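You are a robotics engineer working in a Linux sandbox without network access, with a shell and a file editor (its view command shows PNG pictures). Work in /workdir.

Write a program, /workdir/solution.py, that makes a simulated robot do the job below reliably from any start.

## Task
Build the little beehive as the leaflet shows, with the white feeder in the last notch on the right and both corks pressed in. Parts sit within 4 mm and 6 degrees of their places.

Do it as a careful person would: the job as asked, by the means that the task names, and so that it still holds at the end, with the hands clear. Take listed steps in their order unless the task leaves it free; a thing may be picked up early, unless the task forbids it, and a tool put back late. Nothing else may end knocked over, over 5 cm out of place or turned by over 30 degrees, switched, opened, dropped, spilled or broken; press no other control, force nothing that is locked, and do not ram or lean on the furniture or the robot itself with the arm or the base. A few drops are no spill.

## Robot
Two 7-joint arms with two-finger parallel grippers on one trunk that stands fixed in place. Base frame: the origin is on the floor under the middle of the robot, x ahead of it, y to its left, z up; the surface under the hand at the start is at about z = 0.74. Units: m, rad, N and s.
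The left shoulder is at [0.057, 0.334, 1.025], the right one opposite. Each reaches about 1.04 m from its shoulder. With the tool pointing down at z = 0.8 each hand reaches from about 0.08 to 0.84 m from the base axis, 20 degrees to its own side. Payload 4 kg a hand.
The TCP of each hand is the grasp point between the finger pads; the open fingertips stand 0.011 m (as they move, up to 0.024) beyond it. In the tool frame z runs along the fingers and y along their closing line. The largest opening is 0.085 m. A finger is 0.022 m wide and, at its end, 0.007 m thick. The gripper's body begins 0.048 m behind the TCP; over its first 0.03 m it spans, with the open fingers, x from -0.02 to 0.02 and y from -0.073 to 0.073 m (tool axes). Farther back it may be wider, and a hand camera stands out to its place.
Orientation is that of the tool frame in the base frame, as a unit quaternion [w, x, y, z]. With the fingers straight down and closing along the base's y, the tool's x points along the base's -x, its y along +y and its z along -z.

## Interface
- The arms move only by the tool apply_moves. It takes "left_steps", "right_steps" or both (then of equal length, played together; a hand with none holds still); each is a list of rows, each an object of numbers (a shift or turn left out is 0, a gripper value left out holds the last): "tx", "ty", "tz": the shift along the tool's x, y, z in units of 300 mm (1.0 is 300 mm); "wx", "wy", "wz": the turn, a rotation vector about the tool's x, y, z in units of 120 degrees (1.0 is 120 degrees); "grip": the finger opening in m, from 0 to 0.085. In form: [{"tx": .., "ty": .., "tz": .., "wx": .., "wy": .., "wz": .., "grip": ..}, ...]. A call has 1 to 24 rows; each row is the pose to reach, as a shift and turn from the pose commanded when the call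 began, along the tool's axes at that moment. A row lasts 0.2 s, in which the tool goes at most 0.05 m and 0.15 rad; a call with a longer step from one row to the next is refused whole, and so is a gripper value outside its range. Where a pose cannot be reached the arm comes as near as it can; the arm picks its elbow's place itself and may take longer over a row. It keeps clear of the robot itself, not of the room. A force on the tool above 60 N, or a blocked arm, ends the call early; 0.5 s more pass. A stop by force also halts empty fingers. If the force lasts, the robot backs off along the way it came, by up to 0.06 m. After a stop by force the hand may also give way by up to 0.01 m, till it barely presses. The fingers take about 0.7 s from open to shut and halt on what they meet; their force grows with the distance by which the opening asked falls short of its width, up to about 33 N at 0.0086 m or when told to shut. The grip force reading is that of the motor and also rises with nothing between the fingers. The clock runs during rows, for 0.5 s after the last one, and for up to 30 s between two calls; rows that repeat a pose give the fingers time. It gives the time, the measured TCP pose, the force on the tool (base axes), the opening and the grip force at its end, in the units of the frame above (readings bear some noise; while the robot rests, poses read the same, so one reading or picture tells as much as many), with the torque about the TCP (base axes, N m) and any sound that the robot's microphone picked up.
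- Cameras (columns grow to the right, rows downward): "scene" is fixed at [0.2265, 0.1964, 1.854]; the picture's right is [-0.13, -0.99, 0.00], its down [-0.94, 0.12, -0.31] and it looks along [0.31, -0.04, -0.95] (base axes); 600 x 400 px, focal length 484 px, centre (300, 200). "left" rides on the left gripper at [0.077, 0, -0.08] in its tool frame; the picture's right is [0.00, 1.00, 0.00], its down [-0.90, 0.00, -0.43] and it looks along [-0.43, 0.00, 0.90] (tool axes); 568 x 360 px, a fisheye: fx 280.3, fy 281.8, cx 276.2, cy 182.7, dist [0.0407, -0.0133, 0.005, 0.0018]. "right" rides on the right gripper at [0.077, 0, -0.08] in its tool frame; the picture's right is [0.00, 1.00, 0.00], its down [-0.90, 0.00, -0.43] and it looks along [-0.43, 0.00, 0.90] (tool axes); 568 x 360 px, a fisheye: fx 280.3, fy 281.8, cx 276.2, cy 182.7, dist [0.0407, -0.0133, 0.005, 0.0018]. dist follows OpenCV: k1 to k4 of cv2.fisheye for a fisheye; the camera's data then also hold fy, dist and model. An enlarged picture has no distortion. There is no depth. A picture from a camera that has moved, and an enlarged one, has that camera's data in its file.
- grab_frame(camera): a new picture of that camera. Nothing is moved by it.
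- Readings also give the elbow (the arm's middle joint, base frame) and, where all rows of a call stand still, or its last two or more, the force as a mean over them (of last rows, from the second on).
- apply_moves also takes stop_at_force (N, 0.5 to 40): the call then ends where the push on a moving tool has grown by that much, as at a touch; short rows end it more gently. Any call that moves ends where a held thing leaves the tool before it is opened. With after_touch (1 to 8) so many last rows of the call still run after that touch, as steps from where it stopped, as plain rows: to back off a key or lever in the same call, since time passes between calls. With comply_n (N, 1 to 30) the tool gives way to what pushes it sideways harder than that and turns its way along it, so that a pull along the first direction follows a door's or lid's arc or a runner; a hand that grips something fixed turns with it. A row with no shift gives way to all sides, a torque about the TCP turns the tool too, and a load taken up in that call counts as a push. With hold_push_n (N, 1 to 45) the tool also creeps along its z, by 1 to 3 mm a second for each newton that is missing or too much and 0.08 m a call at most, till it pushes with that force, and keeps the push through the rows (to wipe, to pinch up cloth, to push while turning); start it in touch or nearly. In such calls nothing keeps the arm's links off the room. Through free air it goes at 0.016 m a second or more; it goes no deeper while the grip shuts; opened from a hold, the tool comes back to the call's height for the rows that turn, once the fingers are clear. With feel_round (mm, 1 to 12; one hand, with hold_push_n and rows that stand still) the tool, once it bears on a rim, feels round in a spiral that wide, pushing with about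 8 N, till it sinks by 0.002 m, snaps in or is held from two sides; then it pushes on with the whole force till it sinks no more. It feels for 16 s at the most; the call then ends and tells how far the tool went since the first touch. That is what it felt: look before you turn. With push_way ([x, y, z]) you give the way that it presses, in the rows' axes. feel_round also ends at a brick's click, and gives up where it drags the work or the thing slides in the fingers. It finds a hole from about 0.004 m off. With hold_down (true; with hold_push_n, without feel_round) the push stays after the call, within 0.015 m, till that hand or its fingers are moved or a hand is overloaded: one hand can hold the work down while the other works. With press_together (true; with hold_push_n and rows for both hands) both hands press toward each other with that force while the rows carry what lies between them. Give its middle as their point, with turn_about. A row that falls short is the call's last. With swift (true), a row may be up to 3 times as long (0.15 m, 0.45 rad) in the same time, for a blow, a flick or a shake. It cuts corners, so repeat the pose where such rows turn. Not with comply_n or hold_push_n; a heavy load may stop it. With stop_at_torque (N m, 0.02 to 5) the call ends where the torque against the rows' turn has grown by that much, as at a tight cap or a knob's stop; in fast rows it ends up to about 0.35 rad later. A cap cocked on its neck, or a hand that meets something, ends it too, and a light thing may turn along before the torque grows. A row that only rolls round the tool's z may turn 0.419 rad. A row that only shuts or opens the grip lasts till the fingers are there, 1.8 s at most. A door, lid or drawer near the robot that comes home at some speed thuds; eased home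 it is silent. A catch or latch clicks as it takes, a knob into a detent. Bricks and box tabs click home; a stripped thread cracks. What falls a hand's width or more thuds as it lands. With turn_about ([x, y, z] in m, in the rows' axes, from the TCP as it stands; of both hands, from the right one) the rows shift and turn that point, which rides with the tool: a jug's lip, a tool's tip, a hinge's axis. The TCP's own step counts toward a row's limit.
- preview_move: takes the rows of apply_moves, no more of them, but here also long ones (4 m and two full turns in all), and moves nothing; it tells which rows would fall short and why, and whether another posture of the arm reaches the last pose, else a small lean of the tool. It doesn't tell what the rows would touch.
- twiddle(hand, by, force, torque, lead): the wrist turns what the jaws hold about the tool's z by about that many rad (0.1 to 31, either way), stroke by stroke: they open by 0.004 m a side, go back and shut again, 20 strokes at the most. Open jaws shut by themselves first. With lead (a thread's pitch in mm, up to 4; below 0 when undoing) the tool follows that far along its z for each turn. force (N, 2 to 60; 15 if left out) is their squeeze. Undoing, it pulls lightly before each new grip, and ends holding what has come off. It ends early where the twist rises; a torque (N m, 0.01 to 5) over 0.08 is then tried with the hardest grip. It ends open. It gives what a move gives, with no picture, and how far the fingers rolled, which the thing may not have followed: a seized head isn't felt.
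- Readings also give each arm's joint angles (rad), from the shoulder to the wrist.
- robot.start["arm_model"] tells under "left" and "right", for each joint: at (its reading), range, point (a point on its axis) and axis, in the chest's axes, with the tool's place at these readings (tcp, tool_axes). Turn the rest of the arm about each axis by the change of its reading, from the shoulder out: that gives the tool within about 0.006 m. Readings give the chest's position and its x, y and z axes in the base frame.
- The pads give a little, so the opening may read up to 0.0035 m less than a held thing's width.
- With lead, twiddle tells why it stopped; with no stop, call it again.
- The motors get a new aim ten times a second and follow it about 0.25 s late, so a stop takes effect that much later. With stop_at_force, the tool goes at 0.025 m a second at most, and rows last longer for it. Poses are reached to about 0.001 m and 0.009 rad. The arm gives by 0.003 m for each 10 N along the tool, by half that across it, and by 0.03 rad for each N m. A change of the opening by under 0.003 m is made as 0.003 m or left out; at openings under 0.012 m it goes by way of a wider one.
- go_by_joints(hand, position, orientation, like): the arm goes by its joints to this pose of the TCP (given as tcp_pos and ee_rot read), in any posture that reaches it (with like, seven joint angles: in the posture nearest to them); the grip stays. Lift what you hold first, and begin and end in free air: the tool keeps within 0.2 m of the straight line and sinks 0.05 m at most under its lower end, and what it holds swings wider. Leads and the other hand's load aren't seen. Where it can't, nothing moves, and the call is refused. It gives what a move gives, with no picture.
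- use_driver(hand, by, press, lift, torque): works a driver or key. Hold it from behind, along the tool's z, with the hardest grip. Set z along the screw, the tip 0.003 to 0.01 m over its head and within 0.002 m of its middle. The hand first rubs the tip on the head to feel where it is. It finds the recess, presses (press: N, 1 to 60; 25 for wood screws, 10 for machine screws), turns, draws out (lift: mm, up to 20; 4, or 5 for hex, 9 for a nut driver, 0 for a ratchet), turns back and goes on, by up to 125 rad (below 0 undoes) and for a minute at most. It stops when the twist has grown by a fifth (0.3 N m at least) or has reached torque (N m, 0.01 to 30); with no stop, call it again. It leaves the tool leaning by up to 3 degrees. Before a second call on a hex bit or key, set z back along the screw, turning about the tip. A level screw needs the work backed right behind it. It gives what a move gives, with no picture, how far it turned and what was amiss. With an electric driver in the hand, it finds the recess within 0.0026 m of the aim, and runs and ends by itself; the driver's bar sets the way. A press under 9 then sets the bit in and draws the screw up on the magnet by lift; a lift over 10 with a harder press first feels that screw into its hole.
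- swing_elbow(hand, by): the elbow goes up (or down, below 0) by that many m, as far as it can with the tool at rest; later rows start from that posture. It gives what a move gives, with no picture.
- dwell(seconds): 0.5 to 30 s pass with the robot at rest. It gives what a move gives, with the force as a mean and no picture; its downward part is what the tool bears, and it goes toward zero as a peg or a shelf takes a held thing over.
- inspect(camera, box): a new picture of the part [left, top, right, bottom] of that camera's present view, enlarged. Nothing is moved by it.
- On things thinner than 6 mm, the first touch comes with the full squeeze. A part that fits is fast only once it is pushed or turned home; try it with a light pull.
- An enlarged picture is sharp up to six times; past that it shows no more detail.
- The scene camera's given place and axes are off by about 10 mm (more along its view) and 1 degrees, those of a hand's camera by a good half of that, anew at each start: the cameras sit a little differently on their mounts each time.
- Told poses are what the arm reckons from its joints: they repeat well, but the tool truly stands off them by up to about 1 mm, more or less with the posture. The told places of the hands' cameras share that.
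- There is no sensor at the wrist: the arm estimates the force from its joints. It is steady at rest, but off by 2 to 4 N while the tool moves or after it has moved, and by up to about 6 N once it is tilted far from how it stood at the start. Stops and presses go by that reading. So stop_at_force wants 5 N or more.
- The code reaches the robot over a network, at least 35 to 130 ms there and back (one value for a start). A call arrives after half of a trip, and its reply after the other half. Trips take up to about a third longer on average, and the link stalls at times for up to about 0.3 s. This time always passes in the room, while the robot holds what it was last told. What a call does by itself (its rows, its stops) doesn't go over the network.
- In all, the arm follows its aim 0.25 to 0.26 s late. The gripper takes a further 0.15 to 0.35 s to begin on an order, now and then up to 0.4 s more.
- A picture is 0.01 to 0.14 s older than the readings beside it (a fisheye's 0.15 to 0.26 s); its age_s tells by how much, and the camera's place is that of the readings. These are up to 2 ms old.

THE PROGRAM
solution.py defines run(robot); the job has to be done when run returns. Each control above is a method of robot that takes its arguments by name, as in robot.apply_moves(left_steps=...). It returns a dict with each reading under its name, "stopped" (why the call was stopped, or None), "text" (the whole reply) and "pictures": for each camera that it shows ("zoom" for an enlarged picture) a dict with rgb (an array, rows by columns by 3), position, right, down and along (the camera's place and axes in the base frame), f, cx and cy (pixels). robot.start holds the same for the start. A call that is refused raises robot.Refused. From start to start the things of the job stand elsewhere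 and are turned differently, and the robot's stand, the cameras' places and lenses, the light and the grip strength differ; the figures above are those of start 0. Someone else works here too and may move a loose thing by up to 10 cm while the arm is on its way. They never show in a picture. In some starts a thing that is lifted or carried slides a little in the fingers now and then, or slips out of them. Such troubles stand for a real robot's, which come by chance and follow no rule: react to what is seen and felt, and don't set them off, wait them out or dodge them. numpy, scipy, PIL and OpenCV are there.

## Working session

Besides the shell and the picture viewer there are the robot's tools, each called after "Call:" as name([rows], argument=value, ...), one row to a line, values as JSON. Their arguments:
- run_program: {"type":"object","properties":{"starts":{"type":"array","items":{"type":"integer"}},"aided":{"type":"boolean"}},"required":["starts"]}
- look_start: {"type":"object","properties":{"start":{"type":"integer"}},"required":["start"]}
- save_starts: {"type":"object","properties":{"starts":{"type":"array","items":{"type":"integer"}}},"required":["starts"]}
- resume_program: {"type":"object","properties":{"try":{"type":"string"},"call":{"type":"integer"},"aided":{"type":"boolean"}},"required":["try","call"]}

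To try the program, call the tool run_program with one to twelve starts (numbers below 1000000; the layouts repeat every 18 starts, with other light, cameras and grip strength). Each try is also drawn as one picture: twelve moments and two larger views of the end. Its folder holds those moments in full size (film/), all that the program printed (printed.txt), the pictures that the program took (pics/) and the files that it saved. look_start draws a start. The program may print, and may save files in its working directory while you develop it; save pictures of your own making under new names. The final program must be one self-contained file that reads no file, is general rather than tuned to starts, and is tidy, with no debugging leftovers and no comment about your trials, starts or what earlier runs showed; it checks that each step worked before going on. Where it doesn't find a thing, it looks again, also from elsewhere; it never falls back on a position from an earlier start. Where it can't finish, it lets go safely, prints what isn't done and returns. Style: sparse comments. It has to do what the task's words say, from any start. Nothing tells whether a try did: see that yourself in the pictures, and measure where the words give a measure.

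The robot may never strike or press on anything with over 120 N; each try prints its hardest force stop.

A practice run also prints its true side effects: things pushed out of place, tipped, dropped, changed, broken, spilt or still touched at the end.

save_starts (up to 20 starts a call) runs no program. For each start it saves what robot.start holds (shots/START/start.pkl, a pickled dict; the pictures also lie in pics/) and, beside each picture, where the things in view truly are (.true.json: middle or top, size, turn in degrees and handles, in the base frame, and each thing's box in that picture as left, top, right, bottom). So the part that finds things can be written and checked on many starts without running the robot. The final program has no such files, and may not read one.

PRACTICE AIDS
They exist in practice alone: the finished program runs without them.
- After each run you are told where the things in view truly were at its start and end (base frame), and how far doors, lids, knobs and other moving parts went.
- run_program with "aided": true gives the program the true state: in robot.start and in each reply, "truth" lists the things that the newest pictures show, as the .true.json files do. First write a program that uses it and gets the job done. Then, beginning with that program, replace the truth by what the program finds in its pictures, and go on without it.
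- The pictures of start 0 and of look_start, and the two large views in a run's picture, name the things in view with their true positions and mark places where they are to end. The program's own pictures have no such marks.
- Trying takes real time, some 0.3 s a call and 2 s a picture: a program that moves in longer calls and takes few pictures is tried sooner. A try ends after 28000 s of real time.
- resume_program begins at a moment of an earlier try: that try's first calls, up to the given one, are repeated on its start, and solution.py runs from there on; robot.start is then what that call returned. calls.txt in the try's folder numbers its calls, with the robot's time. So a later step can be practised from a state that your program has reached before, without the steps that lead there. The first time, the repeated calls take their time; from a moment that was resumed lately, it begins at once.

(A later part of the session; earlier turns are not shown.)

```bash
cd /workdir; cat src/g_plan.py
```

```text
# ---------------------------------------------------------------- choosing grasps and places

HOVER = 0.09
DEPTHS = {"screen": 4.5, "post": 14, "side": 120, "back": 120, "front": 120, "gate": 33.5, "frame": 100, "feeder": 100,
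          "roof": 26, "cork": 10.5}
SLOTS = {"screen": ("floor", 2, [at(0, 0, 21.5)]),
         "post": ("floor", 1, [at(97 * a, 68 * b, DECK, k * PI / 2) for k, (a, b) in enumerate(CORNERS)]),
         "side": ("floor", 2, [at(x, 0, DECK, PI / 2) for x in (100, -100)]),
         "back": ("floor", 2, [at(0, 71, DECK)]),
         "front": ("floor", 1, [at(0, -71, DECK)]),
         "gate": ("front", 1, [at(0, -6.4, 0)]),
         "frame": ("floor", 2, [at(x, 0, DECK + 99.5) for x in NOTCHES[:-1]]),
         "feeder": ("floor", 2, [at(NOTCHES[-1], 0, DECK + 99.5)]),
         "roof": ("floor", 2, [at(0, 0, 120)]),
         "cork": ("roof", 4, [at(70 * s, 34 * s, 23.5) for s in (1, -1)])}
BERTHS = [*(("strip", "post", at(x, 0, 30) @ pose(R=R), 14) for x in STRIP_SOCKETS for R in spins(4)),
          *(("strip", "gate", at(STRIP_SLOT, 0, 8, a) @ at(0, 1.55), 22) for a in (PI / 2, -PI / 2)),
          *(("rack", "gate", at(x, y, 7, a) @ at(0, 4.6) @ turn(EX * 0.26), 24)
            for x in (45, -45) for y in (-75, -25, 25, 75) for a in (0, PI))]

Hold = namedtuple("Hold", "cost opening joints")
Job = namedtuple("Job", "cost arm grasp part place take leave")


class Grasp:
    def __init__(self, T, width, cost):
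        self.T, self.width, self.cost = T, width, cost


def pinches(point, across, width, depth, tilts, cost=0.0, base=None):
    """Grasps that close across a point, reaching depth beyond it, or down to just short of a base plane through it."""
    found = []
    for tilt, sign in itertools.product(tilts, (1, -1)):
        y, z = sign * across, rot(across * np.radians(tilt)) @ -EZ
        tip = np.array(point) + depth * z
        if base is not None:
            tip += (2 + 10.5 * norm(np.cross(z, base)) - depth * z @ base) * base
        found.append(Grasp(pose(tip * MM - fingertip(width * MM) * z, np.c_[np.cross(y, z), y, z]), width * MM, cost))
    return found


@lru_cache(None)
def grasps(kind):
    steep, aslant = (-30, -15, 0, 15, 30), [s * a for a in (40, 50, 60, 75, 90, 105, 120, 135) for s in (1, -1)]
    if kind == "post":
        found = [g for across, side in ((EX, EY), (EY, EX)) for g in pinches(105 * EZ + 2 * side, across, 30, 12, steep)
                 + pinches(95 * EZ, across, 30, 4, aslant, 0.3) + pinches(55 * EZ, across, 30, 4, aslant, 0.5)]
    elif kind == "gate":
        found = (pinches((0, -3.1, 59), EX, 17.8, 8, range(10, 130, 10), 0, -EY)
                 + pinches((0, -6.5, 59), EX, 17.8, 8, (0, 5), 0.5, -EY)
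                 + pinches((0, -1.5, 56), EX, 45, 5, range(-130, 50, 10), 0.5)
                 + pinches((0, -1.5, 26), EX, 45, 4.5, (-74,), 1.5)
                 + pinches((0, -8.8, 59), EY, 17.6, 7, (*steep, *aslant), 0.3)
                 + [g for s in (1, -1) for g in pinches((14 * s, -1.5, 37), EY, 3.1, 6, s * np.arange(50, 130, 10), 1)])
    elif kind == "cork":
        found = [g for R in spins(6, PI) for g in pinches(10.5 * EZ, R[0], 30, 7, (*steep, -45, 45), 0, EZ)]
    elif kind in WALLS:
        found = pinches(85 * EZ, EY, 12, 10, steep)
        for s in (1, -1):
            found += pinches((-15 * s, 0, 90), EY, 12, 8, (40 * s, 45 * s))
    elif kind in HANGERS:
        found = pinches(0.5 * EZ, EX, 11.8, 9, steep, 0, EZ)
    else:
        height, width = (34.5, 16) if kind == "roof" else (3.6, 11)
        found = pinches(height * EZ, EY, width, 9, steep, 0, EZ)
    part = Body(kind, np.eye(4))
    hands = [hand_at(grasp.T, grasp.width + 8 * MM) for grasp in found]
    return [grasp for grasp, hand in zip(found, hands) if min(room(hand, [part]), room(part, [hand])) > MM]


class Place:
    """Where a part is set down, in its host's frame, and the offsets (mm) at which it pauses on the way in."""

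    def __init__(self, host, local, depth, stops=None):
        self.host, self.local = host, local
        self.stops = np.array(stops or [(0, 0, depth + more) for more in (24, 9, 3)]) * MM

    def aim(self, offset=(0, 0, 0)):
        return self.host.T @ pose(offset) @ self.local


def empty_slots(kind, hive):
    """For each slot of a kind that is still empty, the ways in which a part may sit in it."""
    holder, turns, poses = SLOTS[kind]
    host, slots = next(b for b in hive if b.kind == holder), []
    for T in poses:
        stops = None
        if kind == "gate":
            stops = [(0, -18, 65), (0, -4, 46), (0, 0.6, 37)]
        elif kind in HANGERS:
            inward = -2 * round(T[0, 3] / 0.1)
            stops = [(inward, 0, 125), (inward, 0, 38), (inward / 2, 0, 22), (0, 0, 13)]
        if all(gap(host.T @ T, b.T)[0] > 0.012 for b in hive if b.kind == kind):
            slots.append([Place(host, T @ pose(R=R), DEPTHS[kind], stops) for R in spins(turns)])
    return slots


def stations(bench, part):
    """Places where a part can be set down to be taken anew."""
    places, others = [], [bench.clutter, *bench.without(part)]
    for holder, kind, T, depth in BERTHS:
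        for host in bench.loose(holder) * (kind == part.kind):
            if room(part.put(host.T @ T), bench.without(part, host)) > 0.012:
                places.append(Place(host, T, depth))
    if part.kind in WALLS + HANGERS:
        return places
    rests = resting(part.shape, [R @ stable(part) for R in spins(8)])
    taken = np.full((1, 3), 9.0)
    for spot in sorted(bench.spots, key=lambda p: norm(p[:2] - [0.45, part.middle[1]])):
        if len(taken) < 6 and np.linalg.norm(taken - spot, axis=1).min() > 0.08:
            poses = [shifted(T, spot * [1, 1, 0]) for T in rests] if clearance(spot[None], np.zeros(1), others) > 0.04 else []
            poses = [T for T in poses if room(part.put(T), others) > 0.02]
            places += [Place(TABLE_TOP, inv(TABLE_TOP.T) @ T, 2) for T in poses]
            taken = np.vstack([taken, spot]) if poses else taken
    return places


def stable(part):
    """The nearest way in which the part can rest on the bare table."""
    R = part.T[:3, :3]
    ups = np.array([rest[2, :3] for rest in usual_rests(part.kind, part.shape)] + [EX, -EX, EY, -EY] * (part.kind == "post"))
    up = R @ ups[np.argmax(ups @ R[2])]
    return rot(unit(np.cross(up, EZ)) * np.arccos(min(up[2], 1))) @ R


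def holds(bench, kind, T, rise, things, among=None):
    """How each arm and grasp can reach a part at a pose and lift it."""
    found, rooms = {}, {}
    obstacles = [TABLE_TOP, bench.clutter, *(arm.column for arm in bench.arms), *things]
    for arm, grasp in itertools.product(bench.arms, grasps(kind)) if among is None else among:
        tool = T @ grasp.T
        if tool[2, 2] > -0.3:
            continue
        way = [tool, backed(tool, HOVER), shifted(tool, rise * EZ)]
        joints = list(itertools.takewhile(lambda q: q is not None, map(arm.solve, way)))
        if len(joints) < 3 or np.ptp(joints, axis=0).max() > 0.9 or np.abs(joints)[:, 5].min() < 0.25:
            continue
        if grasp not in rooms:
            rooms[grasp] = finger_room(way, grasp.width, obstacles)
        margin, opening = rooms[grasp]
        if margin > 0.4 * MM:
            spare = min((joints - arm.limits[:, 0]).min(), (arm.limits[:, 1] - joints).min(), np.min(joints, 0)[3] - 0.24)
            cost = grasp.cost + 2 * (1 + tool[2, 2]) + 0.006 / (margin + MM) + 0.06 / spare
            found[arm, grasp] = Hold(cost, opening, joints[0])
    return found


def finger_room(way, width, obstacles):
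    """The hand's least clearance on its way in and out, and the opening that leaves the most."""
    tool, hover, lifted = way
    most = min(room(hand_at(T, width), obstacles, 0.012) for T in (tool, between(tool, lifted, 0.5), lifted))
    best = (0, 0)
    if most > 0 and room(hand_at(hover, OPEN), obstacles) > 0.01:
        for spare in (0.024, 0.016, 0.01, 0.007, 0.004):
            if spare / 2 > best[0] < most:
                hands = [hand_at(backed(tool, far), width + spare) for far in (0, 0.02, 0.05)]
                best = max(best, (min(room(hand, obstacles, min(most, spare / 2)) for hand in hands), width + spare))
    return best


def cheapest(jobs):
    return min(filter(None, jobs), key=lambda job: job.cost, default=None)


def pair_up(part, takes, place, leaves):
    return [Job(take.cost + leaves[key].cost + 0.05 * norm(take.joints - leaves[key].joints), *key, part, place,
                take.opening, leaves[key].opening) for key, take in takes.items() if key in leaves]


def lift_of(part):
    """How far a part has to rise to come clear of what it stands in."""
    return 0.045 if part.kind in WALLS and part.bottom < TABLE + 0.015 else DEPTHS[part.kind] * MM + 0.02


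def reach(bench, kind, place, things, among=None):
    return holds(bench, kind, place.aim(), place.stops[0, 2], things, among)


def plan(bench, parts, slots):
    """The next carry toward filling one of the slots."""
    astray = [part for part in parts if any(gap(part.T, slot[0].aim())[0] < 0.02 for slot in slots)]
    kind, parts = parts[0].kind, astray or parts
    takes = {part: holds(bench, kind, part.T, lift_of(part), bench.without(part)) for part in parts}
    leaves = {place: reach(bench, kind, place, bench.without(*astray)) for slot in slots for place in slot}
    jobs = [[cheapest(job for place in slot for job in pair_up(part, takes[part], place, leaves[place])) for slot in slots]
            for part in parts]
    costs = np.array([[job.cost if job else 99 for job in row] for row in jobs])
    return (cheapest(jobs[i][j] for i, j in zip(*linear_sum_assignment(costs)))
            or cheapest(detour(bench, part, takes[part], leaves.values(), bench.without(part)) for part in parts))


def detour(bench, part, takes, leaves, later):
    """A carry to a station from which the part can go on; later are the things that will stand around by then."""
    onward, places = {}, stations(bench, part) if takes else []
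    for key, hold in itertools.chain(*(found.items() for found in leaves)):
        onward[key] = min(hold.cost, onward.get(key, np.inf))
    for _ in range(2):
        remaining = {place: min(hold.cost + onward[key] for key, hold in again.items()) for place in places
                     for again in [reach(bench, part.kind, place, later, onward)] if again}
        best = cheapest(job._replace(cost=job.cost + cost) for place, cost in remaining.items()
                        for job in pair_up(part, takes, place, reach(bench, part.kind, place, bench.without(part), takes)))
        if best:
            return best
        onward = {}
        for place in sorted(remaining, key=remaining.get)[:10]:
            for key, hold in reach(bench, part.kind, place, later).items():
                onward[key] = min(hold.cost + remaining[place], onward.get(key, np.inf))
    return None
```

```bash
cd /workdir; cat src/h_build.py src/z_dev.py
```

```text
# ---------------------------------------------------------------- carrying a part

CLOSE = 0.4
SEATED = 2.5 * MM
PRESS = 32.0
NUDGES = ((0, 0), (0, 0), (0, 1), (1, 0), (-1, 0), (0, -1), (1, 2), (-1, -2))


class Lost(Trouble):
    """A part is not where it was thought to be."""


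def sideways(part, T):
    """How far the part's underside lies beside where it would at that pose."""
    shape = part.shape
    corners = shape.middle + shape.half * np.array([(a, b, -1) for a, b in CORNERS])
    return np.linalg.norm((apply(T, corners) - apply(part.T, corners))[:, :2], axis=1).max()


def refit(belief, view, others, spread=None):
    """Fits one body to a picture, if need be after a wider search."""
    body, trials = belief.body, []
    for wide in (False, True):
        if not wide or spread is not None and trials[0][0] < SURE + 0.1:
            body.T = belief.T
            if wide:
                polish(body, [view], others, spread, belief.axes, belief.pivot, first=600)
            fit([belief], [view], others, (2, 1.5, 1, 0.7, 0.7))
            trials.append((quality(body, [view], others) - 0.03 * wide, body.T))
    body.quality, body.T = max(trials, key=lambda trial: trial[0])


class Carry:
    """One job: a part is taken, brought over its place, let in and released."""

    def __init__(self, bench, job):
        self.bench, self.job = bench, job
        self.arm, self.part, self.grasp = job.arm, job.part, job.grasp
        self.origin, self.held = None, None

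    def spot(self, wide):
        """Looks at the part where it stands."""
        view, others = self.bench.look(self.arm), self.bench.without(self.part)
        seen = settle(self.part.put(self.part.T), [view], others, wide)
        if seen.quality < SURE or self.part.kind == "gate":
            seen = max(seen, settle(self.part.put(self.part.T), [view], others, wide, True), key=lambda b: b.quality)
        note("spot", self.part.kind, round(seen.quality, 2), *shown(seen.T, self.part.T))  # DEV
        keep("scene", [(b.kind, b.T) for b in [seen, *others]])  # DEV
        if seen.quality < CLOSE:
            raise Lost(f"the {self.part.kind} is not where it was")
        self.part.T = seen.T
        return view

    def approach(self):
        """Hovers over the part; tells whether a close look bears out the plan."""
        before = self.part.T
        self.bench.go(self.arm, backed(before @ self.grasp.T, HOVER))
        if self.bench.forget_absent([self.spot(1.0)]):
            self.bench.recount(self.part.middle)
            return False
        found = holds(self.bench, self.part.kind, self.part.T, lift_of(self.part), self.bench.without(self.part),
                      [(self.arm, self.grasp)])
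        for hold in found.values():
            self.job = self.job._replace(take=hold.opening)
        return bool(found) and gap(before, self.part.T)[1] < 0.4

    def take(self):
        arm, part = self.arm, self.part
        arm.grip(self.job.take)
        for far in (0.04, 0.034, 0.012, 0):
            aim = backed(part.T @ self.grasp.T, far)
            if not arm.feel(aim, pace=0.005 if far else 0.002) and gap(arm.pose, aim)[0] > 3 * MM:
                raise Trouble(f"the fingers met something beside the {part.kind}")
            if far == 0.04:
                before = part.T
                self.spot(0.4)
                if gap(before, part.T)[1] > 0.4:
                    raise Trouble(f"the {part.kind} lies otherwise than it seemed")
        arm.grip(0)
        if abs(arm.opening - self.grasp.width) > min(3.5 * MM, 0.7 * self.grasp.width):
            raise Trouble(f"the fingers did not close on the {part.kind}")
        error = inv(arm.pose) @ part.T @ self.grasp.T
        self.held = pose(error[:3, 3] * [1, 0, 1], rot(rotvec(error) * EY)) @ inv(self.grasp.T)
        part.T = arm.pose @ self.held
        self.origin = Place(TABLE_TOP, inv(TABLE_TOP.T) @ part.T, lift_of(part) / MM - 20)
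        top = shifted(arm.pose, lift_of(part) * EZ)
        if not (arm.feel(top, force=12) or arm.feel(top, force=12)):
            raise Trouble(f"the {part.kind} does not come free")

    def check_grip(self):
        if self.arm.opening < 0.5 * self.grasp.width:
            self.held = None
            raise Lost(f"the {self.part.kind} slipped out")
        self.part.T = self.arm.pose @ self.held

    def sight(self, place, wide=False):
        """Measures the held part and its place in one picture."""
        self.check_grip()
        bench, part, tool = self.bench, self.part, self.arm.pose
        view, others = bench.look(self.arm), bench.without(part)
        pads = apply(tool, (fingertip(self.grasp.width) - 0.008) * EZ)
        doubt = np.array([0.002, 0.0005, 0.002, 0.005, 0.03, 0.005]) * (1 if wide else 0.3)
        before = part.T, place.aim()  # DEV
        refit(Belief(part, doubt, tool[:3, :3], pads), view, others, (0.003, 0, 0.004, 0, 0.07, 0))
        self.held = inv(tool) @ part.T
        group = bench.hive if place.host in bench.hive else [place.host]
        if place.host is not TABLE_TOP and part.kind != "roof":
            whole = joined(group)
            refit(Belief(whole, (0.002, 0.002, 0.001, 0.002, 0.002, 0.01), pivot=place.aim()[:3, 3]), view,
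                  bench.without(*group), (0.003, 0.003, 0.001, 0, 0, 0.02) if wide else None)
            note("   host", round(whole.quality, 2), *shown(whole.T @ inv(group[0].T) @ before[1], before[1]))  # DEV
            if wide and whole.quality < CLOSE - 0.1:
                raise Trouble(f"the {place.host.kind} is not where it was")
            carry(group, whole.T)
            if place.host is not group[0]:
                refit(Belief(place.host, (0.001, 0.001, 0.0005, 0.005, 0.002, 0.005), pivot=place.aim()[:3, 3]), view,
                      bench.without(place.host))
        note("   held", round(part.quality, 2), *shown(part.T, before[0]), "off", *shown(part.T, place.aim()))  # DEV
        keep("scene", [(b.kind, b.T) for b in bench.things])  # DEV

    def tool_at(self, place, offset):
        return place.aim(offset) @ inv(self.held)

    def line_up(self, place, stops):
        for k, stop in enumerate(stops):
            for attempt in range(4):
                if (k or attempt) and not self.arm.feel(self.tool_at(place, stop), pace=0.004):
                    return False
                self.sight(place, wide=k == 0)
                if sideways(self.part, place.aim(stop)) < (0.6 if k == len(stops) - 1 else 1.5 if k else 3) * MM:
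                    break
        return True

    def let_in(self, place, mouth):
        """Lowers the part from just above its mouth; tells whether it came down to its seat."""
        force, top = PRESS if self.part.kind == "cork" and place.host.kind == "roof" else TOUCH, mouth[2]
        levels = [(top - 0.011, 0.0015), *((z, 0.005) for z in np.linspace(top - 0.011, 0.005, int(top / 0.04) + 2)[1:])]
        for level, pace in (levels if top > 0.02 else []) + [(-0.0005 * force, 0.0015)]:
            aim = self.tool_at(place, np.r_[mouth[:2], level])
            for push in (force, force + 5):
                self.arm.feel(aim, pace=pace, force=push)
                self.check_grip()
                if self.height(place) < max(level, 0) + SEATED:
                    break
            else:
                return False
            self.sight(place)
        return self.height(place) < SEATED + MM

    def height(self, place):
        return self.part.T[2, 3] - place.aim()[2, 3]

    def bring(self, place):
        self.check_grip()
        self.bench.go(self.arm, self.tool_at(place, place.stops[0]), self.part)
        for nudge in NUDGES:
            stops = place.stops + place.local[:3, :2] @ nudge * [MM, MM, 0]
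            if self.line_up(place, stops) and self.let_in(place, stops[-1]):
                return
            self.check_grip()
            note("RETRY", self.part.kind, self.height(place))  # DEV
            self.arm.feel(shifted(self.arm.pose, (stops[0, 2] - self.height(place)) * EZ), force=15)
        raise Trouble(f"the {self.part.kind} does not go in")

    def release(self, opening):
        self.held = None
        self.arm.grip(opening)
        clear = backed(self.arm.pose, HOVER)
        self.arm.feel(backed(self.arm.pose, 0.03), force=10)
        self.arm.move(clear)
        self.arm.grip(OPEN)

    def press(self, place):
        """Presses a cork home with the closed fingertips."""
        R = self.arm.pose[:3, :3]
        tip = R @ [-np.clip(0.06 * R[2, 0], -0.009, 0.009), 0, fingertip(0)]
        start, top = self.arm.pose, pose(apply(place.aim(), 22.5 * MM * EZ) - tip, R)
        self.arm.grip(0)
        self.arm.move(shifted(top, 0.018 * EZ))
        self.arm.feel(shifted(top, -0.014 * EZ), pace=0.002, force=PRESS)
        note("pressed", (self.arm.pose[:3, 3] - top[:3, 3]) / MM)  # DEV
        self.arm.move(shifted(top, 0.018 * EZ), start)
        self.arm.grip(OPEN)

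    def sits(self, place):
        """Looks whether the released part stayed in its place."""
        self.spot(0.4)
        far, angle = gap(self.part.T @ pose(self.part.shape.middle), place.aim() @ pose(self.part.shape.middle))
        note("SITS", self.part.kind, round(far / MM, 1), round(np.degrees(angle), 1), self.arm.readings["clock"])  # DEV
        return far < 3.5 * MM and (angle < 0.09 or self.part.kind == "cork")

    def run(self):
        place = self.job.place
        self.take()
        self.bring(place)
        self.release(self.job.leave)
        if place.host.kind == "rack":
            self.part.T = place.aim() @ at(0, 2.3) @ turn(EX * 0.15)
        if place.host.kind == "roof":
            self.press(place)
        if self.sits(place) and place.host in self.bench.hive:
            self.part.T = place.aim()
            self.bench.hive.append(self.part)

    def abandon(self):
        """Sets a held part back where it came from, and frees the hand."""
        if self.held is not None:
            try:
                self.bring(self.origin)
            except Trouble:
                if self.held is not None:
                    self.arm.feel(shifted(self.arm.pose, (TABLE - self.arm.pose[2, 3]) * EZ))
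                    self.part.T = self.arm.pose @ self.held
        if self.arm.opening < OPEN - 0.003:
            self.release(self.job.take)


# ---------------------------------------------------------------- the whole job

def perform(bench, job):
    """Tries a job; tells whether it went without trouble."""
    note("JOB", job.part.kind, job.part.middle, "to", job.place.host.kind, job.arm.name, round(job.cost, 1), job.grasp.width,  # DEV
         np.degrees(np.arccos([-(T @ job.grasp.T)[2, 2] for T in (job.part.T, job.place.aim())])).round())  # DEV
    carrying = Carry(bench, job)
    try:
        if job.part.kind == "roof":
            bench.measure_hive(job.arm, job.place.aim(job.place.stops[0]) @ job.grasp.T)
        if not carrying.approach():
            return False
        carrying.run()
        return True
    except Trouble as trouble:
        note("TROUBLE", trouble)  # DEV
        carrying.abandon()
        if isinstance(trouble, Lost):
            bench.things.remove(job.part)
            bench.recount(job.part.middle)
        else:
            job.grasp.cost += 0.4
            if carrying.origin:
                bench.recount(job.place.aim()[:3, 3])
        return False


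def drag_clear(bench, part):
    """Slides a flat part, under the closed fingertips, to where the fingers can get round it."""
    others, options = [bench.clutter, *bench.without(part)], []
    faces = apply(part.T, part.shape.face)
    top = max(faces[np.linalg.norm((faces - part.middle)[:, :2], axis=1) < 0.006], key=lambda p: p[2])
    for way in (0.025 * R[0] for R in spins(12)):
        free = min(room(part.put(shifted(part.T, way * share)), others) for share in (0.3, 0.6, 1))
        after = free > MM and holds(bench, part.kind, shifted(part.T, way), lift_of(part), others)
        for arm, R in itertools.product(bench.arms, spins(12, tilt=EX * PI)) if after else ():
            T = pose(top + fingertip(0) * EZ, R)
            margin = min(room(hand_at(shifted(T, d), 0), others, 0.012) for d in (0, way, 0.04 * EZ))
            if margin > 3 * MM and all(arm.solve(shifted(T, d)) is not None for d in (0, way, 0.06 * EZ, way + 0.06 * EZ)):
                options.append((min(hold.cost for hold in after.values()) + 0.01 / margin - 20 * free, arm, T, way))
    if not options:
        raise Trouble(f"no way was found to take the {part.kind}")
    _, arm, T, way = min(options, key=lambda option: option[0])
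    note("DRAG", way)  # DEV
    bench.go(arm, shifted(T, 0.06 * EZ))
    arm.grip(0)
    arm.feel(shifted(T, 0.008 * EZ))
    arm.feel(shifted(T, -0.008 * EZ), pace=0.001)
    arm.feel(shifted(arm.pose, -MM * EZ), shifted(arm.pose, way - MM * EZ), pace=0.003, force=20)
    arm.move(shifted(T, way + 0.06 * EZ))
    arm.grip(OPEN)
    bench.things.remove(part)
    bench.recount(part.middle)


def clear_gate(bench):
    """Moves the gate early if the growing hive would shut it in, or if it leans on a wall."""
    shell = [Body(kind, bench.hive[0].T @ T) for kind in ("post", *WALLS) for T in SLOTS[kind][2]]
    for _ in range(3):
        later = shell + [b for b in bench.things if b.kind not in ("screen", "post", "gate", *WALLS)]
        leaves = [reach(bench, "gate", empty_slots("gate", shell)[0][0], later)]
        for gate in bench.loose("gate"):
            now, then = (holds(bench, "gate", gate.T, lift_of(gate), things) for things in (bench.without(gate), later))
            hard = min((hold.cost for hold in then.values()), default=99) > min((hold.cost for hold in now.values()), default=99) + 0.5
            leans = room(gate, [b for b in bench.things if b.kind in WALLS]) < 2 * MM
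            job = (hard or leans) and detour(bench, gate, now, leaves, later)
            if not job or perform(bench, job):
                return


def fill(bench, kind):
    for _ in range(8 + 4 * COUNTS[kind]):
        slots = empty_slots(kind, bench.hive)
        if not slots:
            return
        if not bench.loose(kind):
            bench.recount()
        if not bench.loose(kind):
            raise Trouble(f"a {kind} was not found")
        job = plan(bench, bench.loose(kind), slots[:1] if kind == "frame" else slots)
        if job:
            perform(bench, job)
        else:
            drag_clear(bench, bench.loose(kind)[0])
    if empty_slots(kind, bench.hive):
        raise Trouble(f"too many tries with the {kind}")


def run(robot):
    bench, problem = Bench(robot), None
    try:
        bench.survey()
        note("FOUND", *(f"{b.kind} {b.quality:.2f}" for b in bench.things if b.quality < 0.66), bench.missing())  # DEV
        keep("scene", [(b.kind, b.T) for b in bench.things])  # DEV
        clear_gate(bench)
        for kind in SLOTS:
            fill(bench, kind)
    except Trouble as trouble:
        problem = trouble
    for arm in bench.arms:
        with contextlib.suppress(Trouble):
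            bench.park(arm)
    left = [f"{n} x {kind}" for kind in SLOTS for n in [COUNTS[kind] - sum(b.kind == kind for b in bench.hive)] if n]
    print(f"Stopped: {problem}. Not set in: {', '.join(left)}." if left else "The hive is built.")
import pickle as _pk
np.set_printoptions(precision=3, suppress=True, linewidth=220, legacy="1.25")
_LOG = open("log.txt", "w"); _KEEP = open("keep.pkl", "wb"); _N = {"pic": 0, "call": 0, "t": time.time()}
def note(*a): print(*a, file=_LOG, flush=True)
def keep(*a): _pk.dump((_N["pic"] - 1, *a), _KEEP); _KEEP.flush()
def trace(arm, control, arguments, reply):
    _N["call"] += 1
    if control == "inspect":
        _N["pic"] += 1
        keep("view", arm.name, arm.pose, arm.opening, reply.get("truth"))
        note(f"   #{_N['call']} pic {_N['pic'] - 1}")
        return
    odd = [k for k in reply if "reach" in k]
    rows = arguments.get(arm.name + "_steps", [{}])
    what = "jgo" if control == "go_by_joints" else f"grip {rows[0]['grip']:.3f}" if "grip" in rows[0] else "move" + "".join(f" {k[:9]}={v}" for k, v in arguments.items() if "steps" not in k and "way" not in k)
    note(f"   #{_N['call']} {reply['clock']:.0f}s/{time.time() - _N['t']:.0f} {arm.name[0]} {what}", (arm.pose[:3, 3] * 1000).round(1), "F", arm.force, "o", arm.opening,
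         *(["q", arm.joints.round(2)] if what == "jgo" else []), *(["STOP", reply["stopped"][:60]] if reply["stopped"] else []), *odd)
def shown(A, B): return ((A[:3, 3] - B[:3, 3]) * 1000).round(1), np.degrees(rotvec(A @ inv(B))).round(1)
_run = run
def run(robot):
    try: _run(robot)
    except Exception:
        import traceback; note("CRASH", traceback.format_exc()); raise
```

```bash
cd /workdir; sed -n 228,275p src/c_fit.py | tail -5; grep -n "class ColourSpace" -A28 src/c_fit.py | tail -18; cat mock.py; cat t15.py; cat lg.sh; cat ov.py; cat dev.py
```

```text
            if len(rows) < 3:
                continue
            body, C = belief.body, view.T
            points = apply(body.T, body.shape.edge[rows])
            c = apply(inv(C), points)
309-            for k in range(nz):
310-                H = np.c_[P[:, :2] * cell, P @ np.r_[self.origin + EZ * k * cell, 1]]
311-                layer = cv2.warpPerspective(labels, H, (nx, ny), flags=cv2.INTER_NEAREST | cv2.WARP_INVERSE_MAP)
312-                total[k] += layer > 0
313-                for c in colours:
314-                    counts[c][k] += layer & c > 0
315-                if k == 0:
316-                    top |= cv2.erode(layer & TOP, np.ones((3, 3), np.uint8))
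317-        self.share = {c: counts[c] / (total + np.float32(0.7)) for c in colours}
318-        patches = ndimage.label(top)[0]
319-        top[np.bincount(patches.ravel())[patches] * cell ** 2 < 0.002] = 0
320-        if top.any():
321-            cv2.fillConvexPoly(top, cv2.convexHull(cv2.findNonZero(top)), 1)
322-        self.inland = ndimage.distance_transform_edt(top) * cell
323-
324-    def spots(self, mask):
325-        return self.origin + self.cell * np.c_[np.argwhere(mask)[:, ::-1], np.zeros(mask.sum())]
326-
"""kinematics-only stand-in for the robot"""
import pickle,os,sys,numpy as np
class Mock:
    class Refused(Exception): pass
    def __init__(s,n,G):
        s.G=G; s.start=pickle.load(open(f'/workdir/shots/{n}/start.pkl','rb')); s.st=dict(s.start); s.arms={h:G['Arm'](None,s.st,h) for h in G['HANDS']}
    def set(s,h,T,q):
        *xyz,w=s.G['Rotation'].from_matrix(T[:3,:3]).as_quat()
        s.st.update({h+'_tcp_pos':T[:3,3].tolist(),h+'_ee_rot':[w,*xyz],h+'_joint angles':list(q),'stopped':None})
    def go_by_joints(s,hand,position,orientation,like):
        a=s.arms[hand]; s.st['clock']+=1+np.abs(a.joints-like).max()/0.5; s.set(hand,a.forward(np.array(like))[0],like); return dict(s.st)
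    def apply_moves(s,**k):
        G=s.G; h='left' if 'left_steps' in k else 'right'; a=s.arms[h]; T0=a.pose; q=a.joints; s.st['stopped']=None
        for r in k[h+'_steps']:
            s.st['clock']+=0.2
            if 'grip' in r: s.st[h+'_opening']=r['grip']
            T=T0@G['pose'](0.3*np.array([r.get(n,0) for n in('tx','ty','tz')]),G['rot'](np.pi/1.5*np.array([r.get(n,0) for n in('wx','wy','wz')])))
            for it in range(6):
                F,P,A=a.forward(q); e=np.r_[T[:3,3]-F[:3,3],0.3*G['rotvec'](T@G['inv'](F))]; J=np.vstack([np.cross(A,F[:3,3]-P).T,0.3*A.T])
                q=np.clip(q+J.T@np.linalg.solve(J@J.T+1e-5*np.eye(6),e),*a.limits.T)
            if np.linalg.norm(e)>0.003: print('SHORT',h,T[:3,3],q)
            s.set(h,T,q)
        s.st['clock']+=0.5
        return dict(s.st)
    def inspect(s,camera,box):
        C=s.arms[camera].pose@s.G['pose']([.077,0,-.08],np.array([[0,1,0],[-.902,0,-.432],[-.432,0,.902]]).T)
        return {**s.st,'pictures':{'zoom':dict(rgb=np.full((568,568,3),100,np.uint8),f=373,cx=284,cy=300,position=C[:3,3],right=C[:3,0],down=C[:3,1],along=C[:3,2])}}
def program():
    os.makedirs('/tmp/m',exist_ok=True); os.chdir('/tmp/m'); G={}; exec(compile(open('/workdir/solution.py').read(),'/workdir/solution.py','exec'),G)
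    import types,time; G['time']=types.SimpleNamespace(sleep=lambda t:0,time=time.time,process_time=time.process_time); return G
# whole job on the kinematic mock, with perfect vision
import os
os.environ['OMP_NUM_THREADS']=os.environ['OPENBLAS_NUM_THREADS']='1'
from mock import *
import time
for s in map(int,sys.argv[1:]):
    G=program(); t0=time.time(); out=[]
    def note(*a):
        if a[0] in('TROUBLE','RETRY','DRAG','REFUSED','CRASH'): out.append(' '.join(map(str,a)))
    G['note']=note; G['keep']=lambda *a:0
    def survey(b):
        K,cl,b.spots=pickle.load(open(f'/workdir/v/known{s}.pkl','rb'))
        for a in b.arms: n=len(b.look_from(a,G['LOOKOUTS'][a.name])); assert n==len(G['LOOKOUTS'][a.name]),n
        b.things=[G['Body'](k,T) for k,T in K]; b.clutter=G['Body']('clutter',G['pose']([0,0,.74]),G['Shape'](cl,pitch=0)); b.hive=b.loose('floor')
    def settle(b,*a): b.quality=.9; return b
    def refit(be,*a): be.body.quality=.9
    def sits(c,p): c.part.T=p.aim(); return True
    G['Bench'].survey=survey; G['settle']=settle; G['refit']=refit; G['absent']=lambda *a:False; G['Bench'].recount=lambda *a:0; G['Carry'].sits=sits
    take=G['Carry'].take; grip=G['Arm'].grip; W=[0]
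    def take2(c): W[0]=c.grasp.width; take(c); W[0]=0
    G['Carry'].take=take2; G['Arm'].grip=lambda a,o:grip(a,o or W[0])
    m=Mock(s,G); G['run'](m); print(s,round(m.st['clock']),round(time.time()-t0),{o:out.count(o) for o in out},flush=True)
#!/bin/bash
# lg.sh RUN : compact job list
for d in runs/*$1*; do echo "== $d"; grep -E '^(JOB|SITS|TROUBLE|RETRY|FOUND|absent|recount|DRAG|CRASH|REFUSED|pressed)' $d/log.txt | awk '/^JOB/{printf "\n%s", $2; for(i=3;i<=NF;i++) if($i=="to") printf ">%s", $(i+1); next} /^SITS/{printf " ok(%s,%s)", $3,$4; next} {printf " | %s", $0}' | tr '\n' ';' | sed 's/>floor//g'; echo; done
# ov.py RUN pic ids... : overlays
exec(open('dev.py').read())
r=Run(sys.argv[1]); ims=[]
for a in sys.argv[2:]:
    i=int(a.rstrip('r')); v=r.view(i); sc=[k for k in r.K if k[1]=='scene' and k[0]<=i] or [k for k in r.K if k[1]=='scene'][:1]
    im=v.rgb.copy() if a[-1]=='r' else drawb(v,[Body(k,T) for k,T in sc[-1][2]]); cv2.putText(im,a,(5,25),0,0.8,(255,255,0),2); ims.append(im)
sheet(ims)
import pickle,glob,sys,json,os
os.environ['OMP_NUM_THREADS']=os.environ['OPENBLAS_NUM_THREADS']='1'
VERB=True
def note(*a):
    if VERB: print(*a)
def keep(*a): pass
def trace(*a): pass
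for _n in['a_base','b_shapes','b2_kit','c_fit','d_find','e_arm','f_bench','g_plan','h_build']:
    if os.path.exists(f'src/{_n}.py'): exec(compile(open(f'src/{_n}.py').read(),f'src/{_n}.py','exec'))
cv2.setNumThreads(1)
_m=open('meas.py').read(); exec(_m[_m.index('def bundle'):_m.index('def rests')])
np.set_printoptions(precision=2,suppress=True,linewidth=200,legacy='1.25')
def load(run):
    L=pickle.load(open(glob.glob(f'runs/{run}/log.pkl')[0],'rb')); cams={h:Camera() for h in HANDS}
    L=[l for l in L if l['h']!='scene']
    for h in cams:
        if any(l['h']==h for l in L): cams[h].balance([l['pic']['rgb'] for l in L if l['h']==h])
    return L,[View(l['pic'],cams[l['h']],[hand_at(pose(*l['pose']),l['st'][l['h']+'_opening'],False)]) for l in L],cams
class Run:
    def __init__(s,name):
        s.dir=sorted(glob.glob(f'runs/*{name}'))[-1]; s.K=[]; f=open(s.dir+'/keep.pkl','rb')
        while True:
            try: s.K.append(pickle.load(f))
            except EOFError: break
        s.cams={h:Camera() for h in HANDS}; s.meta=[k for k in s.K if k[1]=='view']
        for k in s.K:
            if k[1]=='camera': s.cams[k[2]].mount,s.cams[k[2]].cast=k[3:5]
        s.files=sorted(glob.glob(s.dir+'/pics/*_zoom.png'),key=lambda f:int(os.path.basename(f).split('_')[0]))
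    def view(s,i):
        p=json.load(open(s.files[i][:-3]+'json')); p['rgb']=cv2.imread(s.files[i])[:,:,::-1].copy(); m=s.meta[i]
        v=View(p,s.cams[m[2]],[hand_at(m[3],m[4],False)]); v.tool=m[3]; return v
def dataset(l):
    if l in(1,4,6,12,14,17):
        L,V,cams=load(f'007_start{l}'); M=pickle.load(open('mounts.pkl','rb'))
        for h in cams: cams[h].mount=M[l][h]
        return V
    r=Run(f'011_start{108+l}'); return [r.view(i) for i in range(21)]
def drawb(v,bodies):
    im=v.rgb.copy()
    for b in bodies:
        P=apply(b.T,b.shape.edge)
        for u in v.project(P[v.sees(P,bodies)]): cv2.circle(im,tuple((u*16).round().astype(int)),10,(0,0,255),-1,cv2.LINE_AA,4)
    return im
def truth(s):
    T={}
    for c in['scene','left','right']:
        for t in json.load(open(f'shots/{s%18}/pics/000_{c}.true.json'))['things']: T[(t['name'],tuple(t['centre']))]=t
    return list(T.values())
NAMES={'hive floor':'floor','floor screen':'screen','corner post':'post','hive side':'side','hive back':'back','hive front':'front','entrance gate':'gate','comb frame':'frame'}
PAL=np.array([[120,60,60],[230,200,150],[0,160,0],[255,220,0],[255,0,0],[255,255,255],[0,0,0],[0,200,255],[255,0,255]],np.uint8)
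def topview(bodies,n=0.33,spots=()):
    im=np.full((int(1000*n),int(1400*n),3),255,np.uint8)
    P=lambda p:np.c_[(0.75-p[:,1]),(1.1-p[:,0])]*1000*n
    for p in P(np.array(spots).reshape(-1,3)): im[int(p[1])%im.shape[0],int(p[0])%im.shape[1]]=0
    boxes=[(c[:,2].max(),c,col,b.kind) for b in bodies for c,col in zip(apply(b.T,b.shape.corners),b.shape.colours)]
    for z,c,col,k in sorted(boxes,key=lambda x:x[0]):
        g=int(220-(z-TABLE)*500); rgb={WOOD:(220,180,120),GREEN:(0,140,0),YELLOW:(240,200,0),RED:(255,0,0),WHITE:(170,220,255)}.get(col,(g,g,g))
        if k in('post','cork'): rgb=(130,60,0)
        cv2.fillConvexPoly(im,cv2.convexHull(P(c).round().astype(np.int32)),rgb)
    return im
def scene(s):
    K,cl,spots=pickle.load(open(f'v/known{s}.pkl','rb'))
    return [Body(k,T) for k,T in K],Body('clutter',pose(EZ*TABLE),Shape(cl,pitch=0)),spots
import types
def bench_at(run,pic=1e9):
    r=Run(run); s=int(r.dir.split('start')[-1]); b=Bench(types.SimpleNamespace(start=pickle.load(open(f'shots/{s%18}/start.pkl','rb'))))
    b.things=[Body(k,T) for k,T in [k for k in r.K if k[1]=='scene' and k[0]<=pic][-1][2]]
    g=[k for k in r.K if k[1]=='ground'][-1]; b.clutter=Body('clutter',pose(EZ*TABLE),Shape(g[2],pitch=0)); b.spots=g[3]
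    b.hive=b.loose('floor')
    for kind in SLOTS:
        if any(x.kind==SLOTS[kind][0] for x in b.hive): b.hive+=[p for sl in empty_slots(kind,b.hive) for p in b.loose(kind) if gap(p.T,sl[0].aim())[0]<0.004]
    return r,b
```

```bash
cd /workdir; ls runs | tail -20
```

```text
009_start0
010_start100
010_start101
011_start108
011_start110
011_start111
011_start113
011_start115
011_start116
011_start117
011_start118
011_start119
011_start121
011_start123
011_start124
012_start14
012_start2
012_start7
012_start8
013_start2
```

```bash
cd /workdir; cat t6.py; grep -n "left the tool" -B14 -A12 runs/012_start2/log.txt | cut -c1-190; tail -5 runs/012_start2/calls.txt; ls runs/012_start2
```

```text
exec(open('dev.py').read())
VERB=len(sys.argv)<3
for s in map(int,sys.argv[1:]):
    V=dataset(s); known=[]; t00=time.time(); search_all(V,known)
    out=[f'{k}:'+'/'.join(f'{b.quality*100:.0f}' for b in known if b.kind==k) for k in COUNTS if any(0<b.quality<.62 for b in known if b.kind==k)]
    out+=[f'MISS-{k}' for k,n in COUNTS.items() if sum(b.kind==k for b in known)<n]
    for t in truth(s):
        k=NAMES.get(t['name']); e=[(b.middle-t['centre'])*1000 for b in known if b.kind==k]
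        if e and norm(min(e,key=norm))>3: out.append(f"ERR {k} {t['centre']} {min(e,key=norm).round(1)}")
    cl,spots=survey_ground(V,known)
    print(s,f'{time.time()-t00:.0f}s',len(cl.shape.lo),*out,flush=True)
    pickle.dump(([(b.kind,b.T) for b in known],list(zip(cl.shape.lo,cl.shape.hi,cl.shape.colours)),spots),open(f'v/known{s}.pkl','wb'))
if VERB: sheet([drawb(V[i],known) for i in((3,4,6,11,13,14) if len(V)<21 else(2,4,5,12,14,16))])
232-JOB post [0.656 0.458 0.807] to floor left 1.2 0.03 [0. 1.]
233-   #160 322s/322 l jgo [657.8 458.7 961.7] F [ 0.4 -1.3  1.2] o 0.0848 q [-0.22  0.8  -0.02  0.93  0.01  1.42  0.41]
234-   #161 pic 52
235-spot post 0.81 [ 0.3 -1.1 -0.1] [-0.1  0.3 -0.3]
236-   #162 324s/324 l grip 0.054 [658.  457.9 961.2] F [ 0.5 -1.3  1.1] o 0.054
237-   #163 326s/325 l move stop_at_f=7.0 [658.5 456.3 911.1] F [ 1.7 -0.2  1.3] o 0.054
238-   #164 pic 53
239-spot post 0.82 [ 0.   0.3 -0.3] [-0.  -0.1  0.5]
240-   #165 328s/328 l move stop_at_f=7.0 [657.8 457.1 905.5] F [ 0.4 -0.5  0.5] o 0.054
241-   #166 330s/329 l move stop_at_f=7.0 [658.5 457.8 882.7] F [ 0.7 -1.3  1.3] o 0.054
242-   #167 331s/329 l move stop_at_f=7.0 [658.2 457.  871.4] F [ 1.5 -0.8  0.6] o 0.054
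243-   #168 333s/331 l grip 0.000 [658.6 456.6 871.8] F [ 1.7 -0.3  1. ] o 0.03
244-   #169 335s/332 l move stop_at_f=12 [658.3 456.7 906.3] F [ 1.  -0.6 -0.1] o 0.03
245-   #170 338s/336 l move [ 657.2  457.1 1065.3] F [ 0.8 -1.3  0.6] o 0.03
246:   #171 339s/337 l jgo [ 674.4  305.5 1071.7] F [ 1.  -8.9  0.6] o 0.0 q [ 0.02  0.83 -0.02  0.5  -0.    1.81  0.56] STOP stopped (left hand): the held thing left the tool; the comma
247-TROUBLE the arm was stopped on its way
248-   #172 341s/338 l grip 0.054 [ 674.   318.3 1072.5] F [ 0.7 -1.1  0.5] o 0.0545
249-   #173 343s/339 l move stop_at_f=10 [ 674.7  317.1 1101.5] F [ 1.9  0.1 -0.4] o 0.0545
250-   #174 344s/339 l move [ 674.   317.3 1113. ] F [ 1.1 -1.5  0.5] o 0.0545 left hand out of reach, approached as far as the arm can
251-   #175 345s/340 l grip 0.085 [ 674.   317.3 1113.1] F [ 1.1 -1.6  0. ] o 0.0853
252-   #176 350s/342 l jgo [ 395.8  -13.9 1098.6] F [ 1.6 -0.7 -0.1] o 0.0853 q [ 0.74  0.16 -0.07  1.57  0.01  1.06 -0.01]
253-   #177 pic 54
254-   #178 352s/345 l jgo [ 517.2  114.4 1098.6] F [ 0.9 -0.6 -0.6] o 0.0853 q [ 0.44  0.21  0.    1.51 -0.    1.07  0.01]
255-   #179 pic 55
256-   #180 354s/348 l jgo [ 648.9   -4.3 1098.4] F [0.7 0.4 1.4] o 0.0853 q [ 0.51  0.66 -0.01  0.81  0.    1.32 -0.  ]
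257-   #181 pic 56
258-   #182 356s/351 l jgo [ 525.8 -153.1 1098. ] F [ 1.6 -1.3  0.7] o 0.0853 q [ 0.8   0.64 -0.01  0.84  0.01  1.3  -0.01]
495 832.2 s apply_moves
496 832.6 s inspect
497 834.9 s apply_moves
498 838.1 s go_by_joints
499 841.3 s go_by_joints
calls.txt
film
film.png
keep.pkl
log.txt
pics
printed.txt
solution.py
```

```bash
cd /workdir; awk '/^JOB side/{n++} n==1' runs/012_start8/log.txt | cut -c1-170 | head -80
```

```text
JOB side [0.48  0.262 0.796] to floor left 1.2 0.012 [0. 1.]
   #197 396s/384 l jgo [479.7 262.9 935.5] F [1.  0.6 0.1] o 0.0851 q [ 0.17  0.39  0.03  1.75 -0.02  1.   -1.75]
   #198 pic 63
spot side 0.9 [-4.4  0.2 -0.2] [-0.1  2.4  0.1]
   #199 398s/386 l grip 0.036 [479.8 262.8 935.3] F [1.  0.6 0. ] o 0.037
   #200 401s/387 l move stop_at_f=7.0 [480.7 262.6 885.6] F [ 0.3 -1.4  0.2] o 0.037
   #201 pic 64
spot side 0.87 [-3.3 -0.2  0.2] [-0.1  1.9  0.1]
   #202 402s/390 l move stop_at_f=7.0 [482.7 262.9 879.4] F [ 0.3 -1.   1. ] o 0.037
   #203 404s/390 l move stop_at_f=7.0 [479.8 262.2 856.5] F [-1.  -0.7  1.1] o 0.037
   #204 406s/391 l move stop_at_f=7.0 [479.5 262.7 845.9] F [ 0.4 -1.1  1.2] o 0.037
   #205 407s/392 l grip 0.000 [480.  262.8 846.1] F [ 2.3 -0.4  0.5] o 0.0119
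   #206 409s/394 l move stop_at_f=12 [480.  263.  891.1] F [-0.2  0.7 -1.2] o 0.0119
   #207 411s/395 l move [ 479.5  263.1 1050.4] F [-0.4 -0.3  0.2] o 0.0119
   #208 416s/399 l jgo [ 573.1  100.4 1045.2] F [-0.5  0.  -0.4] o 0.0119 q [ 0.4   0.64 -0.02  0.96  0.    1.56 -0.42]
   #209 416s/399 l move [ 573.4  100.3 1010.4] F [-0.6 -0.9  1.8] o 0.0119
   #210 pic 65
   host 0.68 [ 0.6  0.1 -0.6] [-0.1 -0.2 -0.2]
   held 0.85 [ 0.4  0.5 -1.2] [-0.1 -0.7  0.1] off [  2.2   0.5 143.8] [-0.  -0.7  0.4]
   #211 418s/402 l move stop_at_f=7.0 [574.1 101.2 994.4] F [ 1.5 -1.3  1.3] o 0.0119
   #212 pic 66
   host 0.69 [ 0.3 -0.2 -0. ] [-0.  -0.1  0.1]
   held 0.86 [-0.3 -0.1 -0. ] [ 0.   0.3 -0. ] off [  0.9   1.9 127.8] [ 0.2  0.6 -0.1]
   #213 420s/405 l move stop_at_f=7.0 [573.3 100.6 990.2] F [ 0.2 -2.1  0.9] o 0.0119
   #214 pic 67
   host 0.69 [-0.3  0.   0.2] [-0.  -0.1  0. ]
   held 0.87 [-0.4 -0.   0. ] [ 0.   0.2 -0. ] off [  0.6   0.6 123.5] [-0.1  0.5 -0.1]
   #215 422s/408 l move stop_at_f=7.0 [572.9 100.3 978.6] F [ 0.  -2.1  1.7] o 0.0119
   #216 pic 68
   host 0.72 [ 0.4 -0.4  0.1] [ 0.1 -0.   0. ]
   held 0.78 [ 0.  -0.2 -0.1] [ 0.   0.1 -0.1] off [  1.1   0.5 111.7] [-0.1 -0.1 -0.2]
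   #217 424s/413 l move stop_at_f=7.0 [572.1  99.8 952.3] F [-0.6 -0.9  0.9] o 0.0119
   #218 pic 69
   host 0.72 [-0.5  0.2  0.4] [ 0.  -0.1  0.1]
   held 0.84 [ 0.1 -0.   0.1] [ 0.  -0.1 -0. ] off [ 0.8 -0.2 85. ] [-0.2 -0.   0.1]
   #219 427s/417 l move stop_at_f=7.0 [572.7  99.8 925.9] F [ 0.1 -0.1  1.4] o 0.0119
   #220 pic 70
   host 0.75 [ 0.1  0.3 -0.1] [ 0.   0.1 -0. ]
   held 0.84 [-0.1  0.1  0.1] [-0.  -0.1  0. ] off [ 1.2 -0.4 58.9] [-0.2 -0.2  0.2]
   #221 429s/421 l move stop_at_f=7.0 [571.6 100.6 898.9] F [ 0.6 -1.1  0.4] o 0.0119
   #222 pic 71
   host 0.75 [-0.3 -0.1  0.1] [ 0.  -0.2  0.1]
   held 0.84 [ 0.2 -0.1 -0. ] [ 0.  0. -0.] off [-0.   1.1 31.8] [ 0.1  0.3 -0.4]
   #223 431s/424 l move stop_at_f=7.0 [571.1  99.6 871.7] F [ 0.1 -0.1 -0.5] o 0.0119
   #224 pic 72
   host 0.74 [-0.   0.3  0.2] [ 0.1 -0.1 -0. ]
   held 0.7 [ 0. -0.  0.] [ 0. -0. -0.] off [ 0.2 -0.1  4.4] [ 0.2  0.  -0. ]
   #225 434s/428 l move stop_at_f=7.0 [570.8  99.9 866.6] F [-0.8 -0.7  2.6] o 0.0119 STOP stopped in row 6 (left hand): the force on the tool changed 
   #226 pic 73
   host 0.74 [-0.3 -0.  -0. ] [ 0.  -0.1  0.1]
   held 0.79 [0. 0. 0.] [-0. -0.  0.] off [ 0.6 -0.1 -0.6] [-0.1 -0.1 -0.1]
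   #227 436s/431 l grip 0.036 [570.9  99.9 866.6] F [-0.3 -0.7  2.1] o 0.036
   #228 438s/431 l move stop_at_f=10 [570.7  99.8 896.3] F [ 0.5 -0.1  1.4] o 0.036
   #229 439s/432 l move [571.7 100.6 957.1] F [0.9 0.  3.1] o 0.036
   #230 440s/432 l grip 0.085 [572.  100.5 956.7] F [ 0.  -0.4  3.1] o 0.0851
   #231 pic 74
spot side 0.79 [-0.2  5.7 -0. ] [3.4 0.  0.2]
SITS side 2.8 3.3 440.0
```

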